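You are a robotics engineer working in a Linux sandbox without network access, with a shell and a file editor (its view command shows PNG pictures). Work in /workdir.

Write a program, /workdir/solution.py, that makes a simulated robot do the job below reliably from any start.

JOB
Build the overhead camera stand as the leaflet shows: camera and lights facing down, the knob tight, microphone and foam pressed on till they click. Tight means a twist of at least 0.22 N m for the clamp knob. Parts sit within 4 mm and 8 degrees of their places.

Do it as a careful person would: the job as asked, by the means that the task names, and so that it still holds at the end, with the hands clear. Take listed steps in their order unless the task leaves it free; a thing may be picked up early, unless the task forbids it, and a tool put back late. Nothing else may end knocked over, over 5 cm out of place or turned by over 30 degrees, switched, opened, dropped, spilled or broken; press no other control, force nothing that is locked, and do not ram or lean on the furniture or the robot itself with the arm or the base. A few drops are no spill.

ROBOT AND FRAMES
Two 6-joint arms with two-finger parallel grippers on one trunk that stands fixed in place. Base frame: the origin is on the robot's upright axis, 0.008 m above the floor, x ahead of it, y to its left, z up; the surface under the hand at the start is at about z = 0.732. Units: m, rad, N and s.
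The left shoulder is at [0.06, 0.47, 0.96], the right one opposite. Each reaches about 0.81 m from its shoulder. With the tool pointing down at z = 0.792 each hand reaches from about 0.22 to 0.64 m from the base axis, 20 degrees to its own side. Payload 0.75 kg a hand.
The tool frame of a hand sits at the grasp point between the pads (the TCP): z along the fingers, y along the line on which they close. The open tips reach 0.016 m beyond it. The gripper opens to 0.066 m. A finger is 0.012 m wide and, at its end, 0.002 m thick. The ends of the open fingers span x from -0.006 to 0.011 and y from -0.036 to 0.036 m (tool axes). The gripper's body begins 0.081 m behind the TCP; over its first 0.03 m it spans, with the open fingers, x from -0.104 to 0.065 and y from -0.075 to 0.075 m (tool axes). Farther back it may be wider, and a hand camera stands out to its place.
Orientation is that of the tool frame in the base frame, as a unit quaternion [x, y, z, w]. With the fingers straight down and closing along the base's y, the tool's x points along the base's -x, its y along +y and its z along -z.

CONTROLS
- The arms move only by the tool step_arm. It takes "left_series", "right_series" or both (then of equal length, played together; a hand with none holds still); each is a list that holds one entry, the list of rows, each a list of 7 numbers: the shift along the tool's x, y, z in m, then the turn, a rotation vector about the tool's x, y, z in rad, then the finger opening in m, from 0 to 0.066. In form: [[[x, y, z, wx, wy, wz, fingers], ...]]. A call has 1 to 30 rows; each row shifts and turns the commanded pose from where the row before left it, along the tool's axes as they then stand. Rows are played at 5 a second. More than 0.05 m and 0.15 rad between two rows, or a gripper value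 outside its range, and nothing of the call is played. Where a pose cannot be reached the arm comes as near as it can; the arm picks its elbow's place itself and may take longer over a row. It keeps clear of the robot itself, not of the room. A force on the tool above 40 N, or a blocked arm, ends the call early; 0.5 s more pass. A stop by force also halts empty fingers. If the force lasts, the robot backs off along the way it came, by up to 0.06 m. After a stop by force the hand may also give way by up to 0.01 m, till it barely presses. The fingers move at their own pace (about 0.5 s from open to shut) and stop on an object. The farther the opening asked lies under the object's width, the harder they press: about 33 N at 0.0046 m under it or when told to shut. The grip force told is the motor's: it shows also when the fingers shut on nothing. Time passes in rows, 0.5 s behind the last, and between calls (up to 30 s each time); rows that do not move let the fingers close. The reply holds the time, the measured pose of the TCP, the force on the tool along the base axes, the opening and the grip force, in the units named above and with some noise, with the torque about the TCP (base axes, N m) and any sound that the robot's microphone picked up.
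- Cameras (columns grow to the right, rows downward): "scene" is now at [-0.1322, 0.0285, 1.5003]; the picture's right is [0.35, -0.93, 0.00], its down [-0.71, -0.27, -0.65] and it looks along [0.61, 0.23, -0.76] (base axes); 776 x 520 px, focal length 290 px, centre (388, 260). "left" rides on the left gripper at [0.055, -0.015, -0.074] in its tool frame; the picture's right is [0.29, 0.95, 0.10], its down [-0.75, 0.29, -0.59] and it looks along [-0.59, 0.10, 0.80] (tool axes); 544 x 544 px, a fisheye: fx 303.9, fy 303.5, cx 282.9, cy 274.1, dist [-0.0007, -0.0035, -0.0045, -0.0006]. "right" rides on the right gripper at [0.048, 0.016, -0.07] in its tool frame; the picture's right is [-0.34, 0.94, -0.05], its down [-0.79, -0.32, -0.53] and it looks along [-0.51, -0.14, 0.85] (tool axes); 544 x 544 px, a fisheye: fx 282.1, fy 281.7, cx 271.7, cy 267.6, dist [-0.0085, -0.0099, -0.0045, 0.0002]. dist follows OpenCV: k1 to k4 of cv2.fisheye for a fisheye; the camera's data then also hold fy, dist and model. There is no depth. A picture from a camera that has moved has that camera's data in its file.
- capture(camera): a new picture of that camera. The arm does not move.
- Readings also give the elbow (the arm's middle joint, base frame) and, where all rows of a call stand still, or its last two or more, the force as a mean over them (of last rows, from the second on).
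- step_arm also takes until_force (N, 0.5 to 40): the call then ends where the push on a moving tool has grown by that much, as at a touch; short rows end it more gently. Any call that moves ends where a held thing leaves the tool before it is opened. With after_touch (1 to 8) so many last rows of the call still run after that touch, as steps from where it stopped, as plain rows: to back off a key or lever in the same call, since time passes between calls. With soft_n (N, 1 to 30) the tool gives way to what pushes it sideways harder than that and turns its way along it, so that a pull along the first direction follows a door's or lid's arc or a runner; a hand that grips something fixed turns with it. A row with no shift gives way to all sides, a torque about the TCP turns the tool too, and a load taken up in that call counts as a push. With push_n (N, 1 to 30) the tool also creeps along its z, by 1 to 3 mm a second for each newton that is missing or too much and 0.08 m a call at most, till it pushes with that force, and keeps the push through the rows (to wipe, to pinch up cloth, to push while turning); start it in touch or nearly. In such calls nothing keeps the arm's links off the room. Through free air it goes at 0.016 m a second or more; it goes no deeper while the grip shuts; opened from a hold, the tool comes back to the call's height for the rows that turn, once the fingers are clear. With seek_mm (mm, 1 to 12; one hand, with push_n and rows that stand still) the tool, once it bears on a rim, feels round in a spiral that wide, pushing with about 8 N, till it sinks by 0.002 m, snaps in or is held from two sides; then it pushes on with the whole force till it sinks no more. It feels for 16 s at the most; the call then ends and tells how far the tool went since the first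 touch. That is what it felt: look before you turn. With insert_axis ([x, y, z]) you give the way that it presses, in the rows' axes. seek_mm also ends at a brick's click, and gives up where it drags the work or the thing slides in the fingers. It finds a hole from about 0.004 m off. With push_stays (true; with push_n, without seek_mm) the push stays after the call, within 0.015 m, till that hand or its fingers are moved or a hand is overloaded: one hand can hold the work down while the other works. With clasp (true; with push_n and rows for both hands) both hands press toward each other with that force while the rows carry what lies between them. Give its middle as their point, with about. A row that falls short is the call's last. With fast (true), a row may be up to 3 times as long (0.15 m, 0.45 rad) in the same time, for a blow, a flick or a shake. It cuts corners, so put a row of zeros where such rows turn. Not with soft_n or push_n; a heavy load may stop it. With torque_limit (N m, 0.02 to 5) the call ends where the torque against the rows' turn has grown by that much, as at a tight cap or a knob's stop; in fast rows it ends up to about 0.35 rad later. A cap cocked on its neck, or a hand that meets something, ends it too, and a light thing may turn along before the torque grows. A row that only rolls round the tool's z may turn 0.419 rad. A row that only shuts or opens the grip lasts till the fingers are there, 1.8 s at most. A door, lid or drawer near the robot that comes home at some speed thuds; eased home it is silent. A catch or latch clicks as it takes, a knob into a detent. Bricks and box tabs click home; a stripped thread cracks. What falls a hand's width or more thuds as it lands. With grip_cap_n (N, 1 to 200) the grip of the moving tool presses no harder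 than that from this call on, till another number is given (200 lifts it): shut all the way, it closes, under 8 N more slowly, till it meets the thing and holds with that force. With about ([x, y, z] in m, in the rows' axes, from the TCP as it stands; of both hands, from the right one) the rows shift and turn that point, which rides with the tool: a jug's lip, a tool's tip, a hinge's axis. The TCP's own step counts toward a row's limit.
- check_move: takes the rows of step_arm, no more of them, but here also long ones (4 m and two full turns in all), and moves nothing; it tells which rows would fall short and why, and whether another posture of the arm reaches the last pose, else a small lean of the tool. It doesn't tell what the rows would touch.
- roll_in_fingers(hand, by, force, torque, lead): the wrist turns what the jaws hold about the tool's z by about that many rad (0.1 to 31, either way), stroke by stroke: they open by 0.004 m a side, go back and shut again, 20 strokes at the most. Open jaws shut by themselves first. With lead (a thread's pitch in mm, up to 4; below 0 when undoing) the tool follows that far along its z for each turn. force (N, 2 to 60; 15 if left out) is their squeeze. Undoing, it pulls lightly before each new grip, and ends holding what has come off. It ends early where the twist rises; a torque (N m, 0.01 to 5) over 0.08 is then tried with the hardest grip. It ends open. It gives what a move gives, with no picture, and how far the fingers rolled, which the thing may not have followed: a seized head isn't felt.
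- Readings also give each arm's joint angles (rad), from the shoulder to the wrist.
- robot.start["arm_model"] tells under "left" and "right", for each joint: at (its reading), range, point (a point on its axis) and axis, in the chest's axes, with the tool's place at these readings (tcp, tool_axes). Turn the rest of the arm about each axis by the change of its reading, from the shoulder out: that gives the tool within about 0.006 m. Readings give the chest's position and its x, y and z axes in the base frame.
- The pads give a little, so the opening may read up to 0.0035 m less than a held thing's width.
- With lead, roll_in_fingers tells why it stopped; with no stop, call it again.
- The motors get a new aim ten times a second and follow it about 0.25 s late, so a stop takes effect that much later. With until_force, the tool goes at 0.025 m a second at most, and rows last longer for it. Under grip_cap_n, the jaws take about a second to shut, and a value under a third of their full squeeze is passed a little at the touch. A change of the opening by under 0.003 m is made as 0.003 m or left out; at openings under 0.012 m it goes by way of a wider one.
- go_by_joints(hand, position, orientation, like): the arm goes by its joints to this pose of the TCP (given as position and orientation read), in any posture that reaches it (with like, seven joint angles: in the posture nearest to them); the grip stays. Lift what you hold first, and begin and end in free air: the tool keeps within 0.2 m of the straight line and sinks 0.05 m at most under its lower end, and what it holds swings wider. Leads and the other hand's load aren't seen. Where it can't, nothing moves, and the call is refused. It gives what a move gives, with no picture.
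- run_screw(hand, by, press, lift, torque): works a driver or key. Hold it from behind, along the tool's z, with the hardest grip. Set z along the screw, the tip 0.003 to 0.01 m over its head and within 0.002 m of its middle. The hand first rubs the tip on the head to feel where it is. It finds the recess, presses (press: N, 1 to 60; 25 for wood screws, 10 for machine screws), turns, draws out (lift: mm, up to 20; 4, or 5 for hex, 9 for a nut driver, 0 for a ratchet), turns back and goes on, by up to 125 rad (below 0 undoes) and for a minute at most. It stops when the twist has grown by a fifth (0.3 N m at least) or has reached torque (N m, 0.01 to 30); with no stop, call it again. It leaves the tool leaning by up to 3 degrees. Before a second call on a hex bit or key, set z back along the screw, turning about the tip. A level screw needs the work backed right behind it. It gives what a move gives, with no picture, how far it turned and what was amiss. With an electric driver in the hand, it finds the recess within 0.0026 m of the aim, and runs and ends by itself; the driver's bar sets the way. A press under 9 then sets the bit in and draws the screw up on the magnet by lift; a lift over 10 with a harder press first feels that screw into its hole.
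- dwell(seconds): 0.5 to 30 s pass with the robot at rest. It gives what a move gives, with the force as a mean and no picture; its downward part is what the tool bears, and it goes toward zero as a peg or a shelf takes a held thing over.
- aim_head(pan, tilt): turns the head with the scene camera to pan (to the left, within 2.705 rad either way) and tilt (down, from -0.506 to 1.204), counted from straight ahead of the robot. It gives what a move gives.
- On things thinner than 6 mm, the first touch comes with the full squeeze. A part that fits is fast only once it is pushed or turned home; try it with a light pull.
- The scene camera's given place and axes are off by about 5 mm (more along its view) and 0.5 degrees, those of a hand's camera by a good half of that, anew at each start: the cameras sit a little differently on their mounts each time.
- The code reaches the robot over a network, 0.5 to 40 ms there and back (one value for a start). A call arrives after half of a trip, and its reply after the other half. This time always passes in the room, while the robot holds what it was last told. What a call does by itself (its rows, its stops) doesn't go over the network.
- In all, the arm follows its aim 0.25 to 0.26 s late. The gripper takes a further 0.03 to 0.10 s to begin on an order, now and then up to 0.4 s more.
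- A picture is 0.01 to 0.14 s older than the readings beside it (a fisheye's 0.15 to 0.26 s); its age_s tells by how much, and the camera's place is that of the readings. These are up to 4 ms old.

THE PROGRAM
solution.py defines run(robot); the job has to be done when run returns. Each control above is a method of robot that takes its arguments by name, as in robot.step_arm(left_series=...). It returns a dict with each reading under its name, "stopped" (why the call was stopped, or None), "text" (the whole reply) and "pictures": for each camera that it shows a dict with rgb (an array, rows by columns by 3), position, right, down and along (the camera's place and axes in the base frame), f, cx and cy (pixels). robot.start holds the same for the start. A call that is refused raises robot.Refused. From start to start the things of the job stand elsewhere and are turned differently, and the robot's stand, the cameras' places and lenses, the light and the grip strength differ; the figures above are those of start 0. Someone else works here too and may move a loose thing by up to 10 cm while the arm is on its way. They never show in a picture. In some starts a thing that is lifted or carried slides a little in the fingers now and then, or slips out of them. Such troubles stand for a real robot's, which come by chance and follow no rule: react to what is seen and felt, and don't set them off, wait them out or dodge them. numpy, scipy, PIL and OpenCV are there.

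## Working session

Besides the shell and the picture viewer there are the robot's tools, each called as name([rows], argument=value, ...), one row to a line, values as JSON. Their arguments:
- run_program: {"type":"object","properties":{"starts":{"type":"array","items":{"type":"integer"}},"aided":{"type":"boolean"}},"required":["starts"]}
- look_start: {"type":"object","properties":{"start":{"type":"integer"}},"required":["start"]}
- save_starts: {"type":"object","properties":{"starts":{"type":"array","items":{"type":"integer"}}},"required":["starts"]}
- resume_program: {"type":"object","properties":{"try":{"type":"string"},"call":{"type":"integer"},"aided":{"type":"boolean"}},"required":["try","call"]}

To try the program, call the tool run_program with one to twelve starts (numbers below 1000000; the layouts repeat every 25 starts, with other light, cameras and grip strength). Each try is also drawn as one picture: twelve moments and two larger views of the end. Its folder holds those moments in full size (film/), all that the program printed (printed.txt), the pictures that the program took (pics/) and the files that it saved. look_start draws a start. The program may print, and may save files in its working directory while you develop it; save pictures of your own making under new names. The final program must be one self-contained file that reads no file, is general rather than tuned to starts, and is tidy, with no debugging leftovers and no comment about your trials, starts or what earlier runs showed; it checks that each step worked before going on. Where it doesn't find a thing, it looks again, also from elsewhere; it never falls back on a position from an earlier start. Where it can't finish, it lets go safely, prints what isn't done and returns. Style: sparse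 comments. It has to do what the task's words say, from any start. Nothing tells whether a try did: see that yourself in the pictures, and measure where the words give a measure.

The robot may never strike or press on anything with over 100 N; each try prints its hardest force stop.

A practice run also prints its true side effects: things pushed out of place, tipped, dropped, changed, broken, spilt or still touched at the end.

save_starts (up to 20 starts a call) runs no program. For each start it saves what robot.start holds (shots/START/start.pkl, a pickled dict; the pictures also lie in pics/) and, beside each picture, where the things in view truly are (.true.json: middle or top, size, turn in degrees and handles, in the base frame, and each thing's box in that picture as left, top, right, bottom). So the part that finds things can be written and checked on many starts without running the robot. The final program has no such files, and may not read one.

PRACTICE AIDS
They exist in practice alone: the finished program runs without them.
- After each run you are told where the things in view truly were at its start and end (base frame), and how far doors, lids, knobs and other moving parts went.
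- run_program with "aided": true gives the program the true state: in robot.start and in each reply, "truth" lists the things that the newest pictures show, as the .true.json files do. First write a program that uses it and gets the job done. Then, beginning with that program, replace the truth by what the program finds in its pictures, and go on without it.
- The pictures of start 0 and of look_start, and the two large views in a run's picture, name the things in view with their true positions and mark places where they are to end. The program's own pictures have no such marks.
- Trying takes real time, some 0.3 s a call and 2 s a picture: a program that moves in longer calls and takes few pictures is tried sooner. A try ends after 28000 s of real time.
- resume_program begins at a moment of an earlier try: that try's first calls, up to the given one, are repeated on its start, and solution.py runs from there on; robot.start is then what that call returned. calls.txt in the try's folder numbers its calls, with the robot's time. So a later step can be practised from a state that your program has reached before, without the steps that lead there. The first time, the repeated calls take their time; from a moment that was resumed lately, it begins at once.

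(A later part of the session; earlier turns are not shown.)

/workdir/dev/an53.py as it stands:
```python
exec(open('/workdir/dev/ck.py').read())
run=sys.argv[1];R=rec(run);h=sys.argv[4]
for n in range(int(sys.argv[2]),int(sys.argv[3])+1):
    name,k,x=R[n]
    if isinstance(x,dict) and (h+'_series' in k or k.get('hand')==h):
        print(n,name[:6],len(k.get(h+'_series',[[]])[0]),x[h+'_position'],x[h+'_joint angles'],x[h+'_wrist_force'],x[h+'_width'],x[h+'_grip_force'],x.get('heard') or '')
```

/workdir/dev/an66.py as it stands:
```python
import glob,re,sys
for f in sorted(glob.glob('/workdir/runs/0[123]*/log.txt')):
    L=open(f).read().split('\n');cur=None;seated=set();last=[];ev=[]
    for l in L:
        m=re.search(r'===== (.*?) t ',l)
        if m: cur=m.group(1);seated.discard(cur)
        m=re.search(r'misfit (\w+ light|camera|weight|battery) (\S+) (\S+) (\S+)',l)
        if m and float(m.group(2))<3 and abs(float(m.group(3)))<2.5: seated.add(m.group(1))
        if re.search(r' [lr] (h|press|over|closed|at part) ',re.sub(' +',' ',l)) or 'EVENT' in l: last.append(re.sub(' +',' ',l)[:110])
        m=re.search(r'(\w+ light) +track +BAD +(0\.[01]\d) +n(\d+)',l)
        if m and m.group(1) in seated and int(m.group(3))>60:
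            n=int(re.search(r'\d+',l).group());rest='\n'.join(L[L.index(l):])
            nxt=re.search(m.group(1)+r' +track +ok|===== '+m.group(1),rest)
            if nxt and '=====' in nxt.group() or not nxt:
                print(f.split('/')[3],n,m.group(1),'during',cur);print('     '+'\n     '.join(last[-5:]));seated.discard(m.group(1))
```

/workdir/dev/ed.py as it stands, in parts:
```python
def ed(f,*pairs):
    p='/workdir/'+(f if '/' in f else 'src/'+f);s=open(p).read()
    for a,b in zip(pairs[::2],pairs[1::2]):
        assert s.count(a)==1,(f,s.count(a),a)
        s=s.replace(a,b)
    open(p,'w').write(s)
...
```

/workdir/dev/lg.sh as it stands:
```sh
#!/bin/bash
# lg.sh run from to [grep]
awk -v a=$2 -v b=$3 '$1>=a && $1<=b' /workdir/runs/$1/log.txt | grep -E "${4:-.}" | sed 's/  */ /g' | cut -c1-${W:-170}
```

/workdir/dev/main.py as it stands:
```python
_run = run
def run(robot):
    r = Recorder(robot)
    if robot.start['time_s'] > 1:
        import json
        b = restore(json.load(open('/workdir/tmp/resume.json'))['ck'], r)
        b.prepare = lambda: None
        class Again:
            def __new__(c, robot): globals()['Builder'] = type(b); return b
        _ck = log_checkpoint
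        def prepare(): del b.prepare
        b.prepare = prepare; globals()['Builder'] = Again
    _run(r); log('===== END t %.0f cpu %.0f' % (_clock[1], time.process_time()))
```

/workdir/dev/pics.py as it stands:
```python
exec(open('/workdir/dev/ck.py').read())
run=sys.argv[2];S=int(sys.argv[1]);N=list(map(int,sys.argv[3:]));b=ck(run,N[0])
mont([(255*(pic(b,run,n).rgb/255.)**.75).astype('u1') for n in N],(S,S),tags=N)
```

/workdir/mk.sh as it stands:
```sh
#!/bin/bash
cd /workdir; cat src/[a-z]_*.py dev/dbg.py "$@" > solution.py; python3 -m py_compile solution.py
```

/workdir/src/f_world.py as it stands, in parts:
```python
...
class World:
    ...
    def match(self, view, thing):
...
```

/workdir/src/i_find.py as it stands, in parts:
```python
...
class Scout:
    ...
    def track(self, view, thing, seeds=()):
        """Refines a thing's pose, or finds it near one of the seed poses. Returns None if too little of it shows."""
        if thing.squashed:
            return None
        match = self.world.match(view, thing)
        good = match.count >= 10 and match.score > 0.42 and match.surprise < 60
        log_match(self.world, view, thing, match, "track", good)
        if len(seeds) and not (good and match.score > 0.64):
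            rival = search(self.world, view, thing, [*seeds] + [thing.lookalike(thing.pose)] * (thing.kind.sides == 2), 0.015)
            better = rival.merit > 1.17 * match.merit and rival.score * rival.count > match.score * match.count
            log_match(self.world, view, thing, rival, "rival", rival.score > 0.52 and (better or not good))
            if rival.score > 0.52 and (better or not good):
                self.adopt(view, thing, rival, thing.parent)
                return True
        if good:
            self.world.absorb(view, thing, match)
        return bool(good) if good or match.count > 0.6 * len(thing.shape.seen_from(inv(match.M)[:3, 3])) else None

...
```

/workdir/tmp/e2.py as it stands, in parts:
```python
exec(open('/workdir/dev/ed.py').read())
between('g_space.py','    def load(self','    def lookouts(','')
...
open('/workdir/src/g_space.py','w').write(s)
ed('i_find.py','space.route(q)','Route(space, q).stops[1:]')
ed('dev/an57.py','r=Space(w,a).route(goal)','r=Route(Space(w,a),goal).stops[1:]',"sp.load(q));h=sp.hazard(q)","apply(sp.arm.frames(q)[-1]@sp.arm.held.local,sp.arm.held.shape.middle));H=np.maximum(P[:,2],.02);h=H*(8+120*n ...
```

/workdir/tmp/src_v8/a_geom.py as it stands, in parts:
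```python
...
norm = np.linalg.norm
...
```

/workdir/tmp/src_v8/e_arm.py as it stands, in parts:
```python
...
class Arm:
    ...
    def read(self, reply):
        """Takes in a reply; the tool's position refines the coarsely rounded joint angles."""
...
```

```bash
cd /workdir && cat > tmp/e.py <<'E'
exec(open('/workdir/dev/ed.py').read())
ed('i_find.py','''            better = rival.merit > 1.17 * match.merit and rival.score * rival.count > match.score * match.count
''','''            margin = 1.17 + 0.2 * norm(np.cross(rival.M[:3, 2], match.M[:3, 2]))
            better = rival.merit > margin * match.merit and rival.score * rival.count > match.score * match.count
''')
E
python3 tmp/e.py; time bash dev/p25.sh | cut -c1-330
```

```text
0 yaw -92 [0.41 0.09] pos l15:0,l15:1,l45:3,l45:2 t0 s0.1 c17.0 | cam r13:0,r13:0,r9:0,r23:1 t0 s0.1 c8.3 6s
1 yaw 146 [ 0.42 -0.02] pos l~30:3,l~30:1,l35:3,l55:3 t0 s0.2 c13.9 | boo r8:0,r7:0,r15:1,r15:1 t0 s0.0 c5.3 | bat r30:2,r31:7 t8 s0.0 c-0.7 | cam r9:0,r9:0,r39:2,r38:5 t0 s0.0 c0.6 | sec l30:1,l30:8 t0 s0.2 c-0.3 | mic r7:0,r11:1,r17:1,r75:8 t0 s0.8 c2.3 15s
2 yaw -96 [0.49 0.04] pos l15:0,l15:0,l45:4,l45:2 t0 s0.0 c16.9 | boo r23:1,r23:1,r45:2,r45:3 t0 s0.0 c6.4 8s
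3 yaw -105 [ 0.54 -0.05] pos r~40:4,r~40:3,r45:4,r45:2 t0 s0.0 c16.8 | yok l30:2,l30:2,r30:2,r30:2 t0 s0.0 c4.1 | spa l23:1,l23:1,r30:1,r30:2 t0 s0.0 c4.3 | bat r7:1,r7:0,r38:1,r40:2 t16 s0.0 c2.4 | fir l7:0,l7:0,r45:4,r45:2 t0 s0.0 c6.9 16s
4 yaw -91 [0.49 0.03] pos l30:2,l30:1,l45:3,l45:2 t0 s0.0 c17.1 | bat r38:3,r38:6 t0 s0.0 c-0.1 | mic r15:1,r75:7 t0 s0.2 c2.3 6s
5 yaw -95 [0.55 0.02] pos l~33:4,l~33:1,r37:2,r52:3 t0 s0.0 c18.3 | boo r7:3,r7:0,r52:6,r53:5 t0 s0.3 c7.4 | bat r38:2,r38:9 t0 s0.0 c-1.0 | wei l38:1,l38:2,r60:5,r60:7 t0 s0.1 c0.5 14s
6 yaw -86 [0.56 0.04] pos l~31:3,l~31:1,l37:3,l52:3 t0 s0.0 c14.5 | yok l0:0,l0:0,l30:2,l30:2 t0 s0.0 c6.1 | boo r38:2,r38:2,l45:6,l45:3 t0 s0.1 c6.1 | bat r~45:4,r~45:3,r48:3,r48:6 t8 s0.8 c0.5 | wei l52:6,l52:8 t0 s0.2 c0.0 | fir l30:1,l30:9 t0 s0.4 c-0.9 16s
7 yaw -149 [0.43 0.07] pos l15:1,l15:1,l45:4,l45:2 t0 s0.0 c17.1 | bat r23:1,r46:3 t24 s0.0 c2.0 | cam r2:1,r2:0,l28:2,l15:0 t0 s0.0 c6.6 8s
8 yaw -88 [0.49 0.14] pos l15:1,l15:0,l37:3,l52:3 t0 s0.1 c15.2 | boo r23:1,r23:1,l23:1,l23:1 t0 s0.0 c5.3 | bat r52:3,r52:8 t0 s1.9 c1.4 | sec l3:1,l24:1,l53:6,l38:1 t0 s0.0 c7.6 16s
9 yaw -96 [ 0.53 -0.01] pos r~33:3,r~33:2,r45:4,r45:2 t0 s0.0 c16.6 | boo r0:0,r0:0,r45:3,r45:2 t0 s0.0 c6.4 | bat r37:2,r40:4 t16 s0.1 c1.1 | wei l60:10,l60:8 t0 s0.4 c0.9 | fir l30:1,l30:8 t0 s0.2 c-0.2 17s
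10 yaw -175 [ 0.44 -0.08] pos r~27:2,r~27:1,r35:3,r55:3 t0 s0.1 c13.9 | yok l23:2,l23:1,r15:0,r15:1 t0 s0.0 c4.1 | bat r38:2,r38:7 t0 s0.1 c-0.5 | wei l52:3,l53:9 t0 s0.5 c0.4 | mic r9:0,r83:9 t0 s0.0 c2.2 22s
11 yaw -97 [ 0.46 -0.02] foa r21:2,r17:0,r38:2,r53:3 t0 s0.0 c8.2 13s
12 yaw -94 [0.44 0.11] pos l0:2,l90:9 t0 s0.1 c1.9 | boo r0:0,r0:0,r52:3,r52:3 t0 s0.0 c7.3 | cam r13:1,r13:0,r17:0,r30:1 t0 s0.1 c7.8 8s
13 yaw -97 [ 0.43 -0.03] yok l0:1,l0:0,r23:1,r23:1 t0 s0.0 c4.2 | bat r30:2,r30:6 t0 s0.0 c-0.5 | fir l19:0,l14:0,l41:2,l23:3 t0 s0.1 c1.7 13s
14 yaw -82 [0.48 0.09] pos l15:0,l15:0,l45:3,l45:2 t0 s0.0 c17.5 | boo r30:2,r30:2,l23:1,l23:1 t0 s0.0 c5.2 | bat r52:6,r52:5 t0 s0.1 c1.5 10s
15 yaw -97 [0.45 0.07] pos l0:0,l90:9 t0 s0.1 c2.9 | bat r30:2,r30:6 t0 s0.0 c-0.5 | cam r13:0,r13:0,r17:0,r30:1 t0 s0.0 c8.2 5s
16 yaw -79 [0.46 0.08] pos l23:1,l23:1,r38:3,r52:3 t0 s0.1 c12.5 9s
17 yaw -95 [0.52 0.06] pos l~27:3,l~27:1,l45:4,l45:2 t0 s0.0 c16.8 | boo r30:1,r30:2,l45:2,l45:2 t0 s0.0 c6.8 | bat r45:3,r45:6 t0 s0.0 c0.3 | mic r8:1,r82:8 t0 s0.2 c2.4 8s
18 yaw -86 [0.5  0.16] pos l8:1,l8:0,l45:4,l45:2 t0 s0.0 c16.9 | yok l22:1,l22:1,l7:1,l7:1 t0 s0.0 c4.1 | boo l37:2,l38:2,l7:1,l7:0 t0 s0.0 c5.2 | bat r38:2,r38:2,r45:2,r50:9 t24 s1.2 c-0.3 | mic r17:2,r82:9 t0 s0.6 c1.7 14s
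19 yaw -98 [ 0.53 -0.02] pos r~33:4,r~33:2,r45:4,r45:2 t0 s0.0 c16.8 | yok l15:0,l15:1,r38:1,r38:3 t0 s0.0 c4.1 | spa r45:10,r45:2 t0 s0.0 c4.1 | boo r23:1,r22:1,r38:3,r38:3 t0 s0.1 c6.6 | bat r38:5,r40:2 t16 s0.0 c2.4 | fir l30:1,l30:2,r30:2,r30:1 t0 s0.0 c7.6 | mic r17:2,r82:9 t0 s0.2 c1.8 15s
20 yaw -94 [ 0.55 -0.03] pos r~33:3,r~33:2,r42:3,r48:2 t0 s0.0 c17.0 | yok l23:1,l23:1,r30:3,r30:2 t0 s0.0 c10.5 | spa l15:0,l15:1,r45:2,r45:3 t0 s0.0 c4.7 | boo r52:7,r52:3 t0 s0.0 c7.3 | wei l38:2,l38:2,r52:3,r52:6 t0 s0.0 c1.3 | fir l15:0,l15:1,r38:2,r37:2 t0 s0.0 c3.0 17s
21 yaw -89 [0.44 0.09] pos l15:1,l15:1,r45:4,r45:2 t0 s0.0 c16.8 | wei l0:8,l0:0,l15:1,l15:1 t0 s0.0 c3.3 | cam r33:4,r33:1,r17:0,r30:1 t0 s0.0 c7.8 17s
22 yaw -1 [0.46 0.16] pos l23:2,l23:1,l8:2,l82:7 t0 s0.2 c7.2 | boo r7:0,r7:1,l0:0,l0:0 t0 s0.0 c7.0 | bat r8:0,r7:0,l38:2,l38:6 t0 s0.0 c0.0 | mic r1:1,r8:1,l45:4,l45:2 t0 s0.0 c4.3 16s
23 yaw -94 [0.45 0.01] KNOB goal 80/80 75/75 start 0/33 0/0 | foa r34:5,r38:2,r38:3,r52:3 t0 s0.0 c6.2 14s
24 yaw 78 [ 0.35 -0.07] yok l22:1,l23:2,l30:1,l30:2 t0 s0.0 c4.1 | bat r7:0,r32:9 t24 s0.0 c-0.7 | sec l22:1,l22:1,r30:2,r30:1 t0 s0.0 c7.7 17s
real	2m47.114s
user	5m19.294s
sys	0m0.592s
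```

```bash
cd /workdir && rm -f tmp/resume.json; ./mk.sh dev/main.py; rm -rf tmp/src_v9; cp -r src tmp/src_v9; df -h . | tail -1; free -m | head -2
```

```text
/dev/vda        252G   15G   67G  18% /
               total        used        free      shared  buff/cache   available
Mem:            3984         435        3242          13         602        3548
```

run_program(starts=[137,145,146,143,125,126,127,129,130,133,135,148])

```text
start 137: the program ran to its end; ended at 1798 s after 1222 calls; force stops 0; side effects: none; picture: runs/036_start137/film.png
truly, at the start (base frame, m): stand base middle [0.38, 0.112, 0.778], turned -94.0 degrees; post middle [0.526, 0.078, 0.755], turned -54.0 degrees; lamp yoke middle [0.499, 0.38, 0.763], turned 77.0 degrees; spacer block middle [0.406, 0.255, 0.752], turned 73.0 degrees; boom middle [0.332, -0.238, 0.767], turned -8.0 degrees; washer middle [0.389, 0.326, 0.754], turned -106.0 degrees; counterweight middle [0.324, 0.327, 0.754], turned -37.0 degrees; camera middle [0.559, -0.12, 0.76], turned 71.0 degrees; puck light middle [0.253, 0.44, 0.755], turned -141.0 degrees; puck light middle [0.351, 0.457, 0.759], turned 137.0 degrees; spare battery middle [0.425, -0.073, 0.754], turned 103.0 degrees; clamp knob middle [0.366, 0.392, 0.755], turned 63.0 degrees; microphone middle [0.501, -0.125, 0.754], turned -123.0 degrees; foam windshield middle [0.457, -0.348, 0.75], turned -148.0 degrees; painting t-shirt middle [0.554, -0.704, 0.764], its own corners (two of the hem, then the upper outer ends) [[0.572, -0.711, 0.739], [0.536, -0.654, 0.739], [0.512, -0.619, 0.743], [0.623, -0.775, 0.739]], the middle of its top edge [0.549, -0.59, 0.739], 24% lying open; camera stand board middle [0.423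, 0.101, 0.746], turned -89.0 degrees
truly, at the end (base frame, m): stand base middle [0.38, 0.112, 0.778], turned -94.0 degrees; post middle [0.439, 0.107, 0.865], turned -94.0 degrees; lamp yoke middle [0.398, 0.111, 0.912], turned -95.0 degrees; spacer block middle [0.438, 0.107, 0.93], turned 85.0 degrees; boom middle [0.412, 0.109, 0.952], turned -95.0 degrees; washer middle [0.438, 0.107, 0.959], turned 106.0 degrees; counterweight middle [0.491, 0.102, 0.954], turned 153.0 degrees; camera middle [0.341, 0.115, 0.952], turned -94.0 degrees; puck light middle [0.373, 0.19, 0.913], turned -98.0 degrees; puck light middle [0.36, 0.036, 0.913], turned 138.0 degrees; spare battery middle [0.435, 0.048, 0.767], turned 86.0 degrees; clamp knob middle [0.438, 0.107, 0.97], turned 116.0 degrees; microphone middle [0.392, 0.111, 0.963], turned -75.0 degrees; foam windshield middle [0.392, 0.111, 0.982], turned 179.0 degrees
The stand is built.

start 145: the program ran to its end; ended at 2588 s after 1682 calls; force stops 0; side effects: none; picture: runs/036_start145/film.png
truly, at the start (base frame, m): stand base middle [0.487, -0.027, 0.779], turned -94.0 degrees; post middle [0.632, -0.048, 0.756], turned 59.0 degrees; lamp yoke middle [0.651, 0.212, 0.764], turned 88.0 degrees; spacer block middle [0.522, 0.333, 0.753], turned 85.0 degrees; boom middle [0.45, -0.218, 0.766], turned 103.0 degrees; washer middle [0.533, 0.196, 0.754], turned -95.0 degrees; counterweight middle [0.461, 0.343, 0.755], turned -9.0 degrees; camera middle [0.531, -0.39, 0.76], turned 136.0 degrees; puck light middle [0.474, 0.14, 0.76], turned 74.0 degrees; puck light middle [0.449, 0.187, 0.76], turned 156.0 degrees; spare battery middle [0.351, -0.366, 0.755], turned 82.0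 degrees; clamp knob middle [0.553, 0.269, 0.756], turned -45.0 degrees; microphone middle [0.444, -0.32, 0.755], turned -124.0 degrees; foam windshield middle [0.648, -0.19, 0.758], turned -167.0 degrees; camera stand board middle [0.53, -0.038, 0.746], turned -98.0 degrees
truly, at the end (base frame, m): stand base middle [0.487, -0.027, 0.779], turned -94.0 degrees; post middle [0.548, -0.031, 0.868], turned 86.0 degrees; lamp yoke middle [0.506, -0.027, 0.916], turned -94.0 degrees; spacer block middle [0.547, -0.031, 0.934], turned 85.0 degrees; boom middle [0.52, -0.028, 0.957], turned -95.0 degrees; washer middle [0.547, -0.031, 0.964], turned -59.0 degrees; counterweight middle [0.602, -0.035, 0.958], turned 14.0 degrees; camera middle [0.449, -0.022, 0.957], turned -94.0 degrees; puck light middle [0.467, -0.104, 0.917], turned -111.0 degrees; puck light middle [0.479, 0.053, 0.917], turned 137.0 degrees; spare battery middle [0.544, -0.092, 0.767], turned 86.0 degrees; clamp knob middle [0.547, -0.03, 0.975], turned -166.0 degrees; microphone middle [0.5, -0.027, 0.968], turned 180.0 degrees; foam windshield middle [0.5, -0.027, 0.988], turned -172.0 degrees
The stand is built.

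start 146: the program ran to its end; ended at 1741 s after 923 calls; force stops 0; side effects: none; picture: runs/036_start146/film.png
truly, at the start (base frame, m): stand base middle [0.384, 0.086, 0.779], turned -89.0 degrees; post middle [0.532, 0.063, 0.756], turned -43.0 degrees; lamp yoke middle [0.566, 0.39, 0.757], turned -146.0 degrees; spacer block middle [0.574, 0.183, 0.753], turned -55.0 degrees; boom middle [0.446, -0.09, 0.768], turned -86.0 degrees; washer middle [0.4, 0.295, 0.754], turned -90.0 degrees; counterweight middle [0.275, 0.127, 0.751], turned -114.0 degrees; camera middle [0.593, -0.099, 0.76], turned 151.0 degrees; puck light middle [0.365, 0.462, 0.756], turned -21.0 degrees; puck light middle [0.309, 0.238, 0.759], turned -145.0 degrees; spare battery middle [0.313, -0.173, 0.755], turned 19.0 degrees; clamp knob middle [0.3, 0.457, 0.748], turned -146.0 degrees; microphone middle [0.557, -0.281, 0.755], turned -178.0 degrees; foam windshield middle [0.625, 0.041, 0.75], turned -98.0 degrees; camera stand board middle [0.451, 0.07, 0.746], turned -86.0 degrees
truly, at the end (base frame, m): stand base middle [0.384, 0.086, 0.779], turned -89.0 degrees; post middle [0.443, 0.088, 0.865], turned -89.0 degrees; lamp yoke middle [0.403, 0.087, 0.912], turned -89.0 degrees; spacer block middle [0.442, 0.088, 0.929], turned 1.0 degrees; boom middle [0.416, 0.087, 0.951], turned -89.0 degrees; washer middle [0.442, 0.087, 0.958], turned 111.0 degrees; counterweight middle [0.273, 0.128, 0.747], turned -110.0 degrees; camera middle [0.593, -0.099, 0.76], turned 151.0 degrees; puck light middle [0.365, 0.463, 0.755], turned -22.0 degrees; puck light middle [0.309, 0.238, 0.759], turned -145.0 degrees; spare battery middle [0.445,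 0.027, 0.769], turned -90.0 degrees; clamp knob middle [0.442, 0.088, 0.969], turned 23.0 degrees; microphone middle [0.557, -0.282, 0.754], turned -94.0 degrees; foam windshield middle [0.625, 0.041, 0.75], turned -98.0 degrees
Stopped: the weight isn't mounted: no free way for the left arm.
Not done: weight, camera, first light, second light, microphone, foam.

start 143: the program ran to its end; ended at 3042 s after 1775 calls; force stops 0; side effects: stand lamp1 on the floor; picture: runs/036_start143/film.png
truly, at the start (base frame, m): stand base middle [0.442, 0.152, 0.775], turned -86.0 degrees; post middle [0.578, 0.149, 0.752], turned -79.0 degrees; lamp yoke middle [0.564, 0.509, 0.753], turned -71.0 degrees; spacer block middle [0.31, -0.052, 0.741], turned -92.0 degrees; boom middle [0.472, -0.015, 0.765], turned 86.0 degrees; washer middle [0.432, 0.38, 0.751], turned -82.0 degrees; counterweight middle [0.415, 0.3, 0.751], turned -67.0 degrees; camera middle [0.489, -0.105, 0.756], turned -131.0 degrees; puck light middle [0.417, 0.502, 0.756], turned -162.0 degrees; puck light middle [0.316, 0.373, 0.756], turned 8.0 degrees; spare battery middle [0.628, -0.078, 0.751], turned 34.0 degrees; clamp knob middle [0.336, 0.519, 0.752], turned -113.0 degrees; microphone middle [0.656, -0.266, 0.743], turned -167.0 degrees; foam windshield middle [0.377, -0.132, 0.754], turned -143.0 degrees; camera stand board middle [0.483, 0.161, 0.743], turned -85.0 degrees; camera stand leaflet middle [0.768, 0.093, 0.858], turned -87.0 degrees
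truly, at the end (base frame, m): stand base middle [0.441, 0.152, 0.775], turned -86.0 degrees; post middle [0.5, 0.156, 0.861], turned -86.0 degrees; lamp yoke middle [0.46, 0.153, 0.909], turned -86.0 degrees; spacer block middle [0.5, 0.156, 0.926], turned 2.0 degrees; boom middle [0.474, 0.155, 0.948], turned -88.0 degrees; washer middle [0.5, 0.156, 0.956], turned 125.0 degrees; counterweight middle [0.553, 0.158, 0.95], turned 32.0 degrees; camera middle [0.404, 0.153, 0.948], turned -88.0 degrees; puck light middle [0.424, 0.228, 0.909], turned -54.0 degrees; spare battery middle [0.506, 0.096, 0.764], turned 94.0 degrees; clamp knob middle [0.5, 0.156, 0.967], turned -163.0 degrees; microphone middle [0.656, -0.266, 0.743], turned -167.0 degrees; foam windshield middle [0.377, -0.132, 0.754], turned -143.0 degrees
Stopped: the first light isn't mounted: it can't be found.
Not done: first light, microphone, foam.

start 125: the program ran to its end; ended at 1656 s after 1126 calls; force stops 0; side effects: none; picture: runs/036_start125/film.png
truly, at the start (base frame, m): stand base middle [0.346, 0.091, 0.772], turned -92.0 degrees; post middle [0.531, 0.058, 0.75], turned -45.0 degrees; lamp yoke middle [0.506, 0.28, 0.756], turned -124.0 degrees; spacer block middle [0.634, 0.101, 0.739], turned -54.0 degrees; boom middle [0.399, -0.083, 0.762], turned -93.0 degrees; washer middle [0.42, 0.317, 0.748], turned -105.0 degrees; counterweight middle [0.424, 0.431, 0.749], turned -122.0 degrees; camera middle [0.561, -0.136, 0.754], turned -13.0 degrees; puck light middle [0.334, 0.382, 0.753], turned -172.0 degrees; puck light middle [0.319, 0.441, 0.753], turned 180.0 degrees; spare battery middle [0.446, -0.198, 0.749], turned -25.0 degrees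; clamp knob middle [0.28, 0.228, 0.742], turned 5.0 degrees; microphone middle [0.306, -0.243, 0.749], turned 2.0 degrees; foam windshield middle [0.567, -0.221, 0.752], turned 4.0 degrees; camera stand board middle [0.445, 0.084, 0.74], turned -92.0 degrees; camera stand leaflet middle [0.776, 0.007, 0.866], turned -93.0 degrees
truly, at the end (base frame, m): stand base middle [0.346, 0.091, 0.772], turned -92.0 degrees; post middle [0.404, 0.089, 0.86], turned -92.0 degrees; lamp yoke middle [0.362, 0.091, 0.908], turned -92.0 degrees; spacer block middle [0.403, 0.09, 0.926], turned -92.0 degrees; boom middle [0.376, 0.09, 0.948], turned -92.0 degrees; washer middle [0.402, 0.089, 0.956], turned 136.0 degrees; counterweight middle [0.456, 0.088, 0.951], turned 176.0 degrees; camera middle [0.305, 0.092, 0.947], turned -92.0 degrees; puck light middle [0.332, 0.17, 0.908], turned -83.0 degrees; puck light middle [0.327, 0.014, 0.908], turned 13.0 degrees; spare battery middle [0.405, 0.029, 0.763], turned 87.0 degrees; clamp knob middle [0.401, 0.09, 0.967], turned -70.0 degrees; microphone middle [0.355, 0.091, 0.959], turned -79.0 degrees; foam windshield middle [0.355, 0.091, 0.978], turned -37.0 degrees
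The stand is built.

start 126: the program ran to its end; ended at 2431 s after 1605 calls; force stops 0; side effects: none; picture: runs/036_start126/film.png
truly, at the start (base frame, m): stand base middle [0.455, 0.027, 0.789], turned 146.0 degrees; post middle [0.625, 0.028, 0.766], turned -36.0 degrees; lamp yoke middle [0.645, 0.285, 0.774], turned 71.0 degrees; spacer block middle [0.603, 0.391, 0.764], turned -67.0 degrees; boom middle [0.494, -0.14, 0.779], turned -89.0 degrees; washer middle [0.55, 0.261, 0.765], turned 79.0 degrees; counterweight middle [0.39, 0.239, 0.758], turned 79.0 degrees; camera middle [0.342, -0.145, 0.763], turned -68.0 degrees; puck light middle [0.528, 0.197, 0.77], turned 54.0 degrees; puck light middle [0.489, 0.257, 0.77], turned 109.0 degrees; spare battery middle [0.356, -0.26, 0.764], turned -50.0 degrees; clamp knob middle [0.369, 0.18, 0.759], turned -30.0 degrees; microphone middle [0.628, -0.346, 0.765], turned 105.0 degrees; foam windshield middle [0.552, -0.414, 0.761], turned 165.0 degrees; camera stand board middle [0.554, 0.035, 0.757], turned -98.0 degrees
truly, at the end (base frame, m): stand base middle [0.454, 0.027, 0.789], turned 146.0 degrees; post middle [0.419, -0.021, 0.873], turned -124.0 degrees; lamp yoke middle [0.44, 0.011, 0.92], turned 146.0 degrees; spacer block middle [0.417, -0.021, 0.936], turned -124.0 degrees; boom middle [0.431, 0.0, 0.958], turned 146.0 degrees; washer middle [0.416, -0.021, 0.965], turned 122.0 degrees; counterweight middle [0.387, -0.064, 0.958], turned 170.0 degrees; camera middle [0.47, 0.057, 0.96], turned 146.0 degrees; puck light middle [0.52, -0.006, 0.923], turned 37.0 degrees; puck light middle [0.395, 0.079, 0.92], turned 74.0 degrees; spare battery middle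 [0.373, 0.01, 0.776], turned 146.0 degrees; clamp knob middle [0.416, -0.021, 0.976], turned 15.0 degrees; microphone middle [0.442, 0.016, 0.969], turned 163.0 degrees; foam windshield middle [0.442, 0.016, 0.988], turned -160.0 degrees
The stand is built.

start 127: the program ran to its end; ended at 2173 s after 1443 calls; force stops 0; side effects: none; picture: runs/036_start127/film.png
truly, at the start (base frame, m): stand base middle [0.43, 0.051, 0.79], turned -96.0 degrees; post middle [0.574, 0.067, 0.767], turned 59.0 degrees; lamp yoke middle [0.552, 0.286, 0.772], turned 120.0 degrees; spacer block middle [0.375, 0.3, 0.764], turned 179.0 degrees; boom middle [0.372, -0.091, 0.78], turned -80.0 degrees; washer middle [0.415, 0.298, 0.765], turned 124.0 degrees; counterweight middle [0.367, 0.229, 0.766], turned 82.0 degrees; camera middle [0.601, -0.163, 0.771], turned -173.0 degrees; puck light middle [0.346, 0.379, 0.771], turned 118.0 degrees; puck light middle [0.287, 0.064, 0.763], turned -178.0 degrees; spare battery middle [0.341, -0.223, 0.766], turned 83.0 degrees; clamp knob middle [0.309, 0.427, 0.767], turned 147.0 degrees; microphone middle [0.425, -0.292, 0.766], turned -87.0 degrees; foam windshield middle [0.51, -0.128, 0.769], turned -72.0 degrees; camera stand board middle [0.469, 0.077, 0.758], turned -86.0 degrees
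truly, at the end (base frame, m): stand base middle [0.43, 0.051, 0.79], turned -96.0 degrees; post middle [0.489, 0.044, 0.876], turned -6.0 degrees; lamp yoke middle [0.449, 0.049, 0.923], turned -97.0 degrees; spacer block middle [0.488, 0.044, 0.941], turned -6.0 degrees; boom middle [0.463, 0.047, 0.963], turned -97.0 degrees; washer middle [0.488, 0.044, 0.97], turned -46.0 degrees; counterweight middle [0.541, 0.038, 0.965], turned -165.0 degrees; camera middle [0.393, 0.056, 0.963], turned -96.0 degrees; puck light middle [0.408, -0.024, 0.924], turned -24.0 degrees; puck light middle [0.426, 0.128, 0.924], turned -48.0 degrees; spare battery middle [0.483, -0.014, 0.78], turned 83.0 degrees; clamp knob middle [0.488, 0.045, 0.981], turned 16.0 degrees; microphone middle [0.442, 0.05, 0.974], turned -102.0 degrees; foam windshield middle [0.442, 0.05, 0.993], turned -108.0 degrees
The stand is built.

start 129: the program ran to its end; ended at 1925 s after 1352 calls; force stops 0; side effects: none; picture: runs/036_start129/film.png
truly, at the start (base frame, m): stand base middle [0.429, 0.036, 0.78], turned -91.0 degrees; post middle [0.574, 0.014, 0.757], turned -47.0 degrees; lamp yoke middle [0.635, 0.35, 0.762], turned 15.0 degrees; spacer block middle [0.545, 0.238, 0.754], turned -108.0 degrees; boom middle [0.471, -0.128, 0.767], turned -83.0 degrees; washer middle [0.451, 0.268, 0.755], turned 97.0 degrees; counterweight middle [0.453, 0.446, 0.752], turned -79.0 degrees; camera middle [0.382, -0.323, 0.761], turned -19.0 degrees; puck light middle [0.318, 0.287, 0.757], turned 48.0 degrees; puck light middle [0.382, 0.249, 0.761], turned -155.0 degrees; spare battery middle [0.486, -0.309, 0.756], turned -5.0 degrees; clamp knob middle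 [0.516, 0.178, 0.757], turned 24.0 degrees; microphone middle [0.489, -0.187, 0.756], turned 133.0 degrees; foam windshield middle [0.621, -0.186, 0.759], turned -92.0 degrees; camera stand board middle [0.483, 0.035, 0.748], turned -91.0 degrees
truly, at the end (base frame, m): stand base middle [0.429, 0.036, 0.78], turned -91.0 degrees; post middle [0.489, 0.035, 0.868], turned -91.0 degrees; lamp yoke middle [0.448, 0.036, 0.916], turned -92.0 degrees; spacer block middle [0.489, 0.035, 0.934], turned 178.0 degrees; boom middle [0.462, 0.036, 0.956], turned -92.0 degrees; washer middle [0.488, 0.035, 0.964], turned 83.0 degrees; counterweight middle [0.543, 0.034, 0.958], turned 171.0 degrees; camera middle [0.391, 0.039, 0.956], turned -92.0 degrees; puck light middle [0.418, 0.115, 0.917], turned 101.0 degrees; puck light middle [0.413, -0.041, 0.917], turned -68.0 degrees; spare battery middle [0.489, -0.025, 0.769], turned -92.0 degrees; clamp knob middle [0.488, 0.036, 0.975], turned 119.0 degrees; microphone middle [0.442, 0.037, 0.967], turned -89.0 degrees; foam windshield middle [0.441, 0.037, 0.987], turned -94.0 degrees
The stand is built.

start 130: the program ran to its end; ended at 2783 s after 1910 calls; force stops 0; side effects: none; picture: runs/036_start130/film.png
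truly, at the start (base frame, m): stand base middle [0.49, 0.02, 0.782], turned -95.0 degrees; post middle [0.639, 0.001, 0.76], turned 76.0 degrees; lamp yoke middle [0.638, 0.307, 0.766], turned -38.0 degrees; spacer block middle [0.376, 0.183, 0.749], turned -9.0 degrees; boom middle [0.476, -0.124, 0.769], turned 70.0 degrees; washer middle [0.527, 0.236, 0.758], turned 102.0 degrees; counterweight middle [0.504, 0.154, 0.759], turned -2.0 degrees; camera middle [0.586, -0.228, 0.764], turned 120.0 degrees; puck light middle [0.363, 0.091, 0.756], turned -23.0 degrees; puck light middle [0.391, 0.341, 0.756], turned 149.0 degrees; spare battery middle [0.345, -0.233, 0.755], turned 5.0 degrees; clamp knob middle [0.455, 0.227, 0.76], turned 50.0 degrees; microphone middle [0.528, -0.351, 0.758], turned -140.0 degrees; foam windshield middle [0.477, -0.259, 0.762], turned -39.0 degrees; camera stand board middle [0.54, 0.016, 0.751], turned -95.0 degrees
truly, at the end (base frame, m): stand base middle [0.49, 0.021, 0.782], turned -95.0 degrees; post middle [0.546, 0.016, 0.865], turned 85.0 degrees; lamp yoke middle [0.508, 0.019, 0.91], turned -96.0 degrees; spacer block middle [0.546, 0.016, 0.927], turned 174.0 degrees; boom middle [0.521, 0.018, 0.948], turned -96.0 degrees; washer middle [0.545, 0.016, 0.955], turned 177.0 degrees; counterweight middle [0.597, 0.011, 0.949], turned 61.0 degrees; camera middle [0.454, 0.026, 0.948], turned -96.0 degrees; puck light middle [0.47, -0.051, 0.911], turned -3.0 degrees; puck light middle [0.484, 0.095, 0.91], turned -119.0 degrees; spare battery middle [0.542, -0.041, 0.772], turned -96.0 degrees; clamp knob middle [0.545, 0.016, 0.966], turned 149.0 degrees; microphone middle [0.501, 0.02, 0.958], turned -91.0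 degrees; foam windshield middle [0.501, 0.02, 0.977], turned -102.0 degrees
The stand is built.

start 133: the program ran to its end; ended at 2493 s after 1597 calls; force stops 0; side effects: none; picture: runs/036_start133/film.png
truly, at the start (base frame, m): stand base middle [0.426, 0.14, 0.772], turned -88.0 degrees; post middle [0.591, 0.125, 0.748], turned -52.0 degrees; lamp yoke middle [0.561, 0.33, 0.755], turned 168.0 degrees; spacer block middle [0.303, 0.08, 0.737], turned -154.0 degrees; boom middle [0.466, -0.058, 0.761], turned -88.0 degrees; washer middle [0.439, 0.354, 0.747], turned -94.0 degrees; counterweight middle [0.305, 0.32, 0.744], turned -71.0 degrees; camera middle [0.501, -0.21, 0.753], turned 180.0 degrees; puck light middle [0.345, 0.386, 0.752], turned 130.0 degrees; puck light middle [0.282, 0.463, 0.75], turned -92.0 degrees; spare battery middle [0.555, -0.256, 0.747], turned 57.0 degrees; clamp knob middle [0.423, 0.484, 0.748], turned -72.0 degrees; microphone middle [0.402, -0.106, 0.747], turned 13.0 degrees; foam windshield middle [0.34, -0.212, 0.751], turned -44.0 degrees; camera stand board middle [0.483, 0.121, 0.739], turned -88.0 degrees
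truly, at the end (base frame, m): stand base middle [0.426, 0.14, 0.772], turned -88.0 degrees; post middle [0.487, 0.142, 0.861], turned -88.0 degrees; lamp yoke middle [0.445, 0.141, 0.909], turned -88.0 degrees; spacer block middle [0.486, 0.142, 0.927], turned -88.0 degrees; boom middle [0.46, 0.141, 0.95], turned -88.0 degrees; washer middle [0.486, 0.142, 0.958], turned 160.0 degrees; counterweight middle [0.541, 0.144, 0.952], turned -95.0 degrees; camera middle [0.388, 0.139, 0.95], turned -88.0 degrees; puck light middle [0.415, 0.061, 0.91], turned -94.0 degrees; puck light middle [0.408, 0.219, 0.91], turned -15.0 degrees; spare battery middle [0.49, 0.081, 0.761], turned 93.0 degrees; clamp knob middle [0.486, 0.142, 0.969], turned -44.0 degrees; microphone middle [0.439, 0.14, 0.961], turned -98.0 degrees; foam windshield middle [0.439, 0.14, 0.981], turned -68.0 degrees
The stand is built.

start 135: the program ran to its end; ended at 1836 s after 1243 calls; force stops 0; side effects: none; picture: runs/036_start135/film.png
truly, at the start (base frame, m): stand base middle [0.432, -0.025, 0.781], turned -175.0 degrees; post middle [0.592, -0.024, 0.759], turned -39.0 degrees; lamp yoke middle [0.658, 0.292, 0.763], turned -178.0 degrees; spacer block middle [0.476, 0.293, 0.756], turned -101.0 degrees; boom middle [0.484, -0.269, 0.768], turned 139.0 degrees; washer middle [0.477, 0.194, 0.757], turned -58.0 degrees; counterweight middle [0.404, 0.281, 0.758], turned 119.0 degrees; camera middle [0.408, -0.39, 0.763], turned 42.0 degrees; puck light middle [0.312, 0.141, 0.755], turned -123.0 degrees; puck light middle [0.331, 0.36, 0.755], turned -3.0 degrees; spare battery middle [0.623, -0.289, 0.758], turned 58.0 degrees; clamp knob middle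 [0.631, 0.079, 0.759], turned -120.0 degrees; microphone middle [0.401, -0.242, 0.758], turned -174.0 degrees; foam windshield middle [0.63, -0.182, 0.761], turned -73.0 degrees; camera stand board middle [0.504, -0.029, 0.75], turned -92.0 degrees
truly, at the end (base frame, m): stand base middle [0.432, -0.024, 0.781], turned -175.0 degrees; post middle [0.438, -0.082, 0.866], turned 95.0 degrees; lamp yoke middle [0.434, -0.042, 0.913], turned -175.0 degrees; spacer block middle [0.437, -0.081, 0.93], turned -85.0 degrees; boom middle [0.435, -0.056, 0.951], turned -176.0 degrees; washer middle [0.437, -0.081, 0.959], turned -64.0 degrees; counterweight middle [0.441, -0.134, 0.953], turned 163.0 degrees; camera middle [0.431, 0.013, 0.951], turned -175.0 degrees; puck light middle [0.507, -0.004, 0.913], turned -86.0 degrees; puck light middle [0.356, -0.018, 0.913], turned -144.0 degrees; spare battery middle [0.379, -0.088, 0.772], turned -175.0 degrees; clamp knob middle [0.437, -0.081, 0.97], turned 173.0 degrees; microphone middle [0.434, -0.036, 0.962], turned -164.0 degrees; foam windshield middle [0.434, -0.036, 0.981], turned -48.0 degrees
The stand is built.

start 148: the program ran to its end; ended at 2071 s after 1392 calls; force stops 0; side effects: none; picture: runs/036_start148/film.png
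truly, at the start (base frame, m): stand base middle [0.392, 0.011, 0.773], turned -94.0 degrees; post middle [0.512, -0.025, 0.75], turned -63.0 degrees; lamp yoke middle [0.55, 0.246, 0.757], turned -96.0 degrees; spacer block middle [0.453, 0.16, 0.747], turned -99.0 degrees; boom middle [0.347, -0.217, 0.759], turned -71.0 degrees; washer middle [0.432, 0.222, 0.748], turned -102.0 degrees; counterweight middle [0.298, 0.276, 0.745], turned -2.0 degrees; camera middle [0.443, -0.389, 0.754], turned 134.0 degrees; puck light middle [0.425, 0.382, 0.753], turned -48.0 degrees; puck light middle [0.327, 0.189, 0.753], turned 41.0 degrees; spare battery middle [0.522, -0.321, 0.749], turned -1.0 degrees; clamp knob middle [0.619, 0.049, 0.744], turned -162.0 degrees; microphone middle [0.579, -0.123, 0.748], turned -94.0 degrees; foam windshield middle [0.618, -0.18, 0.744], turned -8.0 degrees; camera stand board middle [0.439, -0.01, 0.74], turned -96.0 degrees; camera stand leaflet middle [0.756, -0.056, 0.868], turned -101.0 degrees
truly, at the end (base frame, m): stand base middle [0.393, 0.012, 0.773], turned -94.0 degrees; post middle [0.453, 0.008, 0.861], turned -4.0 degrees; lamp yoke middle [0.412, 0.011, 0.91], turned -94.0 degrees; spacer block middle [0.452, 0.008, 0.928], turned -95.0 degrees; boom middle [0.426, 0.011, 0.95], turned -95.0 degrees; washer middle [0.452, 0.008, 0.958], turned 32.0 degrees; counterweight middle [0.506, 0.004, 0.952], turned 139.0 degrees; camera middle [0.355, 0.017, 0.95], turned -95.0 degrees; puck light middle [0.373, -0.064, 0.911], turned 9.0 degrees; puck light middle [0.385, 0.092, 0.91], turned 38.0 degrees; spare battery middle [0.45, -0.053, 0.762], turned 87.0 degrees; clamp knob middle [0.452, 0.009, 0.969],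 turned -110.0 degrees; microphone middle [0.405, 0.012, 0.961], turned -82.0 degrees; foam windshield middle [0.405, 0.012, 0.981], turned 138.0 degrees
The stand is built.
```

```bash
cd /workdir; python3 dev/sum.py '036*' | cut -c1-520; python3 dev/an66.py | tail -14
```

```text
125: post@67x1 yoke@127x2 spac@200x2 boom@273x2 wash@347x1 knob@405x1 tigh@466x6[tw47] batt@631x1 weig@681x1 came@733x1 firs@798x1 seco@865x1 micr@952x2[1021 snap]F25 foam@1027x1[1081 snap] END@1126 t 1656 cpu 174
126: post@75 @108x1 yoke@168x2 spac@249 @285x2 boom@371 @412x2 wash@479x1 knob@536x1 tigh@598x19[tw45] batt@970x1 weig@1021x1 came@1084 @1124x1 firs@1182x1 seco@1243 @1285 @1323x1 micr@1444x1[1497 snap]F20 foam@1503x1[1555 snap] END@1605 t 2431 cpu 269
127: post@63 @101x1 yoke@163x2 spac@246x2 boom@320x2 wash@392x1 knob@451x1 tigh@512x21[tw45] batt@879x1 weig@942x1 came@1004x1 firs@1068x1 seco@1131x1 micr@1255x1[1311 snap] foam@1317x1[1371 snap] END@1443 t 2173 cpu 213
129: post@63x1 yoke@124x2 spac@197x2 boom@268x2 wash@340[366 SLIP] @370x1 knob@439x1 tigh@499x18[tw42] batt@815x1 weig@872x1 came@931x1 firs@995x1 seco@1052x1 micr@1168x1[1222 snap] foam@1228[1245 gone] @1247x2[1318 snap] END@1352 t 1925 cpu 182
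130: post@69 @110x2 yoke@203x2 spac@278[294 gone] @296x2 boom@374 @418x2 wash@495x1 knob@552x2 tigh@620x28[tw40] batt@1052x1 weig@1113x1 came@1172x1 firs@1228x1 seco@1300x1 micr@1399x1[1454 the microphone gives way wit]F20 @1471[1492 the microphone gives way wit]F23 @1507[1528 the microphone gives way wit]F24 @1543[1558 badclose] @1575[1597 the microphone gives way wit]F20 @1612[1630 the microphone gives way wit] @1645[1662 the microphone gives way wit]F21 @1679[1693 badclose] @1710[1729 the microphone gives way wi
133: post@67[105 SLIP] @109x1 yoke@181x2 spac@252x2 boom@322 @358x2 wash@426x1 knob@487x1 tigh@547x8[tw51] batt@774 @810x4[907 shifted] @912 @927x1 weig@994[1021 SLIP] @1025[1047 gone] @1049x1 came@1102x1 firs@1165[1195 SLIP+thud] @1199 @1244x1 seco@1307 @1345x1 micr@1440x1[1488 snap]F20 foam@1494x1[1552 snap] END@1597 t 2493 cpu 337
135: post@63 @100x3 yoke@204[230 SLIP] @234x2 spac@319x2 boom@384x2 wash@455x1[508 shifted] @513x1 knob@547x1 tigh@605x6[tw40] batt@773x1 weig@823x1 came@893x1 firs@953x1 seco@1013x1 micr@1101x1[1151 snap] foam@1157x1[1208 snap] END@1243 t 1836 cpu 210
137: post@61x1 yoke@118x2 spac@185x2 boom@248x2 wash@313x1 knob@374x2 tigh@446x8[tw40] batt@667x1 weig@728x1 came@784 @822x1 firs@880x1 seco@943x1 micr@1020x1[1080 snap] foam@1086[1125 shifted] @1130 @1144x1[1192 snap] END@1222 t 1798 cpu 177
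143: post@59[72 gone] @74x1 yoke@140x2 spac@215x2 boom@292 @335x2 wash@409x2 knob@483x1 tigh@542x7[tw44] batt@739 @777x1 weig@834x1 came@889x1 firs@953x1 seco@1011x1[1060 thud;1064 thud, thud] firs@1273 @1579 END@1775 t 3042 cpu 506
145: post@87[107 badclose] @111 @148x1 yoke@214 @253x2 spac@328 @367x2 boom@445x2 wash@519x1 knob@587x1 tigh@649x32[tw41] batt@1126x1 weig@1184 @1221x1 came@1280x1 firs@1338 @1376x1 seco@1437x2 micr@1526x1[1584 snap]F24 foam@1590[1607 gone] @1609x1[1652 snap] END@1682 t 2588 cpu 302
146: post@97x1 yoke@156x2 spac@222x2 boom@291x2 wash@363x1 knob@420x1 tigh@480x7[tw41] batt@682x1 weig@736[748 noway] @750[773 the fingers don't get round ] @776[786 noway] @788[798 noway] @800[810 noway] @812[822 noway] @824[834 noway] @836[846 noway] @848[858 noway] @860[870 noway] @872[882 noway] @884[894 noway] @896[906 noway] @908[918 noway] END@923 t 1741 cpu 523
148: post@65 @102x1 yoke@169x2 spac@236x2 boom@312x2 wash@381x1 knob@440x1 tigh@502x17[tw43] batt@818x1 weig@876x1 came@938x1 firs@1007x1 seco@1078x1 micr@1163 @1195x1[1244 snap] foam@1250 @1290x1[1347 snap] END@1392 t 2071 cpu 223
     1937 l press 14 [2.9 -2.3 29.3] F [0.0 -2.0 14.5] w 15.5 
     1938 l press 18 [4.8 -5.4 30.0] F [2.6 -3.3 16.0] w 15.8 
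035_start93 1072 first light during second light
     1041 l closed 38.53 F [-1.8 -0.2 2.8] w 36.2 
     1065 l over 9.2 [0.000 0.000 0.000] [0.5 -0.3 0.2 -3.1 -5.4 0.8] F [-2.0 1.6 -1.8] w 36.2 
     1066 l h 7.0 [-1.6 0.9 -1.4 0.5 2.9 -1.1] F [-0.4 0.3 2.7] w 36.2 
     1067 l h 5.0 [-1.4 0.9 -3.0 4.7 6.3 2.8] F [0.5 -0.5 5.6] w 36.2 
     1069 EVENT thud, thud, thud None
036_start143 1067 first light during second light
     1055 l h 3.5 [0.8 0.1 0.9 1.9 0.3 0.1] F [0.400 0.200 0.300] w 36.1 
     1058 l h 1.0 [0.4 -0.1 0.9 3.5 -2.0 -4.2] F [-3.4 2.2 -0.6] w 36.1 
     1059 l h -1.7 [-0.4 -0.1 -1.2 1.3 3.6 -1.0] F [-1.0 1.3 5.8] w 36.1 
     1060 EVENT thud None
     1064 EVENT thud, thud None
```

```bash
cd /workdir && W=170 dev/lg.sh 036_start143 995 1070 "light|over| h |entered|EVENT|misfit" | grep -v "second light *track ok" ; python3 dev/an53.py 036_start143 1052 1066 left | cut -c1-160;python3 dev/pics.py 500 036_start143 1010 1011 1048 1057 1061 1067
```

```text
996 l over 9.2 [0.000 0.000 0.000] [0.0 -0.1 1.4 -0.1 -3.9 1.0] F [1.9 -3.4 -0.7] w 36.3 
997 l h 5.7 [-0.4 -0.5 -2.2 -3.3 -0.1 -1.8] F [5.9 -4.7 0.5] w 36.3 
998 l h 3.7 [0.2 -0.1 -1.7 -0.5 -0.3 4.5] F [5.7 -5.6 -0.4] w 36.3 
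1000 see 667 l first light track ok 0.78 n106 s1 [-0.2 -0.1 -0.3 0.9 0.0 -0.0]
1000 entered 0.4 5.0 0.1
1001 l h 1.0 [0.8 -0.0 -0.7 1.4 -1.2 -0.1] F [-0.1 -0.1 2.0] w 36.3 
1002 l h -1.3 [0.6 -0.0 -1.1 -1.2 -1.0 0.5] F [0.300 0.200 1.100] w 36.3 
1003 l h -3.3 [0.3 0.9 -2.6 3.4 0.5 2.3] F [1.3 -2.4 7.7] w 36.3 
1005 see 674 l first light track ok 0.78 n88 s0 [-0.1 -0.1 -0.2 -3.0 -0.3 -0.0]
1005 entered 0.9 -1.0 0.3
1010 see 689 l first light track ok 0.76 n108 s0 [0.2 -0.2 -0.4 2.2 6.1 -0.1]
1011 see 698 r first light track ok 0.63 n108 s1 [0.7 0.2 0.7 7.0 -4.8 0.6]
1011 see 699 r first light rival BAD 0.63 n108 s0 [0.9 0.1 0.8 11.6 -7.4 0.4]
1011 misfit first light 0.6 0.2 0.5
1011 misfit first light 0.6 0.2 0.5
1011 ===== second light t 1621 cpu 210
1019 see 701 l second light recognise foot 6 ok 0.89 n123 s0 [-0.6 -1.0 -0.4 7.2 2.5 -0.2]
1024 see 703 l second light dispute 0.00 ok 0.73 n151 s0 [0.1 0.1 -0.0 0.7 -3.9 0.6]
1024 misfit second light 273.7 -157.0 0.7
1024 plan second light ((left [0.417 0.502 0.741] lean 0 w 39 0) (left [0.421 0.227 0.896] lean 1 w 39 0.2))
1038 plan second light ((left [0.421 0.227 0.896] lean 1 w 39 0.2))
1051 see 727 r first light track ok 0.72 n85 s2 [0.2 -0.3 -0.2 -5.7 4.9 0.0]
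1052 l over 9.2 [0.000 0.000 0.000] [0.2 0.2 -1.4 0.7 -1.0 -0.5] F [3.9 -2.0 -0.1] w 36.1 
1053 l h 8.5 [1.0 -1.4 1.2 -4.6 -0.8 1.7] F [-0.700 0.900 1.000] w 36.1 
1054 l h 5.5 [-0.5 0.3 -1.6 2.5 6.1 1.2] F [0.1 1.3 3.6] w 36.1 
1055 l h 3.5 [0.8 0.1 0.9 1.9 0.3 0.1] F [0.400 0.200 0.300] w 36.1 
1057 entered 0.8 2.4 0.4
1058 l h 1.0 [0.4 -0.1 0.9 3.5 -2.0 -4.2] F [-3.4 2.2 -0.6] w 36.1 
1059 l h -1.7 [-0.4 -0.1 -1.2 1.3 3.6 -1.0] F [-1.0 1.3 5.8] w 36.1 
1060 EVENT thud None
1061 entered 0.5 -0.7 0.4
1064 EVENT thud, thud None
1067 see 759 r first light track BAD 0.13 n87 s3 [0.1 -0.5 -0.6 4.8 5.3 -0.8]
1067 misfit second light 0.6 -0.2 0.3
1067 misfit second light 0.6 -0.2 0.3
1052 step_a 3 [0.4229, 0.2288, 0.9385] [0.593, 0.295, 0.0, 1.588, -0.016, 1.229, 1.859] [3.9, -2.0, -0.1] 0.0361 32.8 
1053 step_a 3 [0.4221, 0.2301, 0.9332] [0.593, 0.297, 0.0, 1.602, -0.021, 1.215, 1.859] [-0.7, 0.9, 1.0] 0.0361 32.8 
1054 step_a 3 [0.4234, 0.2287, 0.9329] [0.593, 0.297, 0.0, 1.602, -0.019, 1.204, 1.859] [0.1, 1.3, 3.6] 0.0361 32.5 
1055 step_a 3 [0.4223, 0.2289, 0.9284] [0.593, 0.302, 0.0, 1.611, -0.016, 1.196, 1.859] [0.4, 0.2, 0.3] 0.0361 33.0 
1058 step_a 3 [0.4227, 0.2295, 0.9262] [0.588, 0.309, 0.0, 1.609, -0.007, 1.197, 1.859] [-3.4, 2.2, -0.6] 0.0361 32.9 
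1059 step_a 3 [0.4235, 0.2295, 0.9256] [0.59, 0.309, 0.0, 1.611, -0.012, 1.192, 1.859] [-1.0, 1.3, 5.8] 0.0361 32.0 
1062 step_a 2 [0.4236, 0.2298, 0.9252] [0.59, 0.309, 0.0, 1.611, -0.014, 1.19, 1.859] [1.5, -0.1, 3.9] 0.0361 32.5 
1063 step_a 2 [0.4244, 0.2289, 0.9253] [0.59, 0.309, 0.0, 1.611, -0.014, 1.185, 1.859] [2.0, -0.4, 0.5] 0.0522 0.0 
1064 step_a 7 [0.4222, 0.2299, 0.9732] [0.592, 0.258, 0.0, 1.52, -0.012, 1.328, 1.859] [-0.6, 0.3, -2.1] 0.0522 0.0 thud, thud
```

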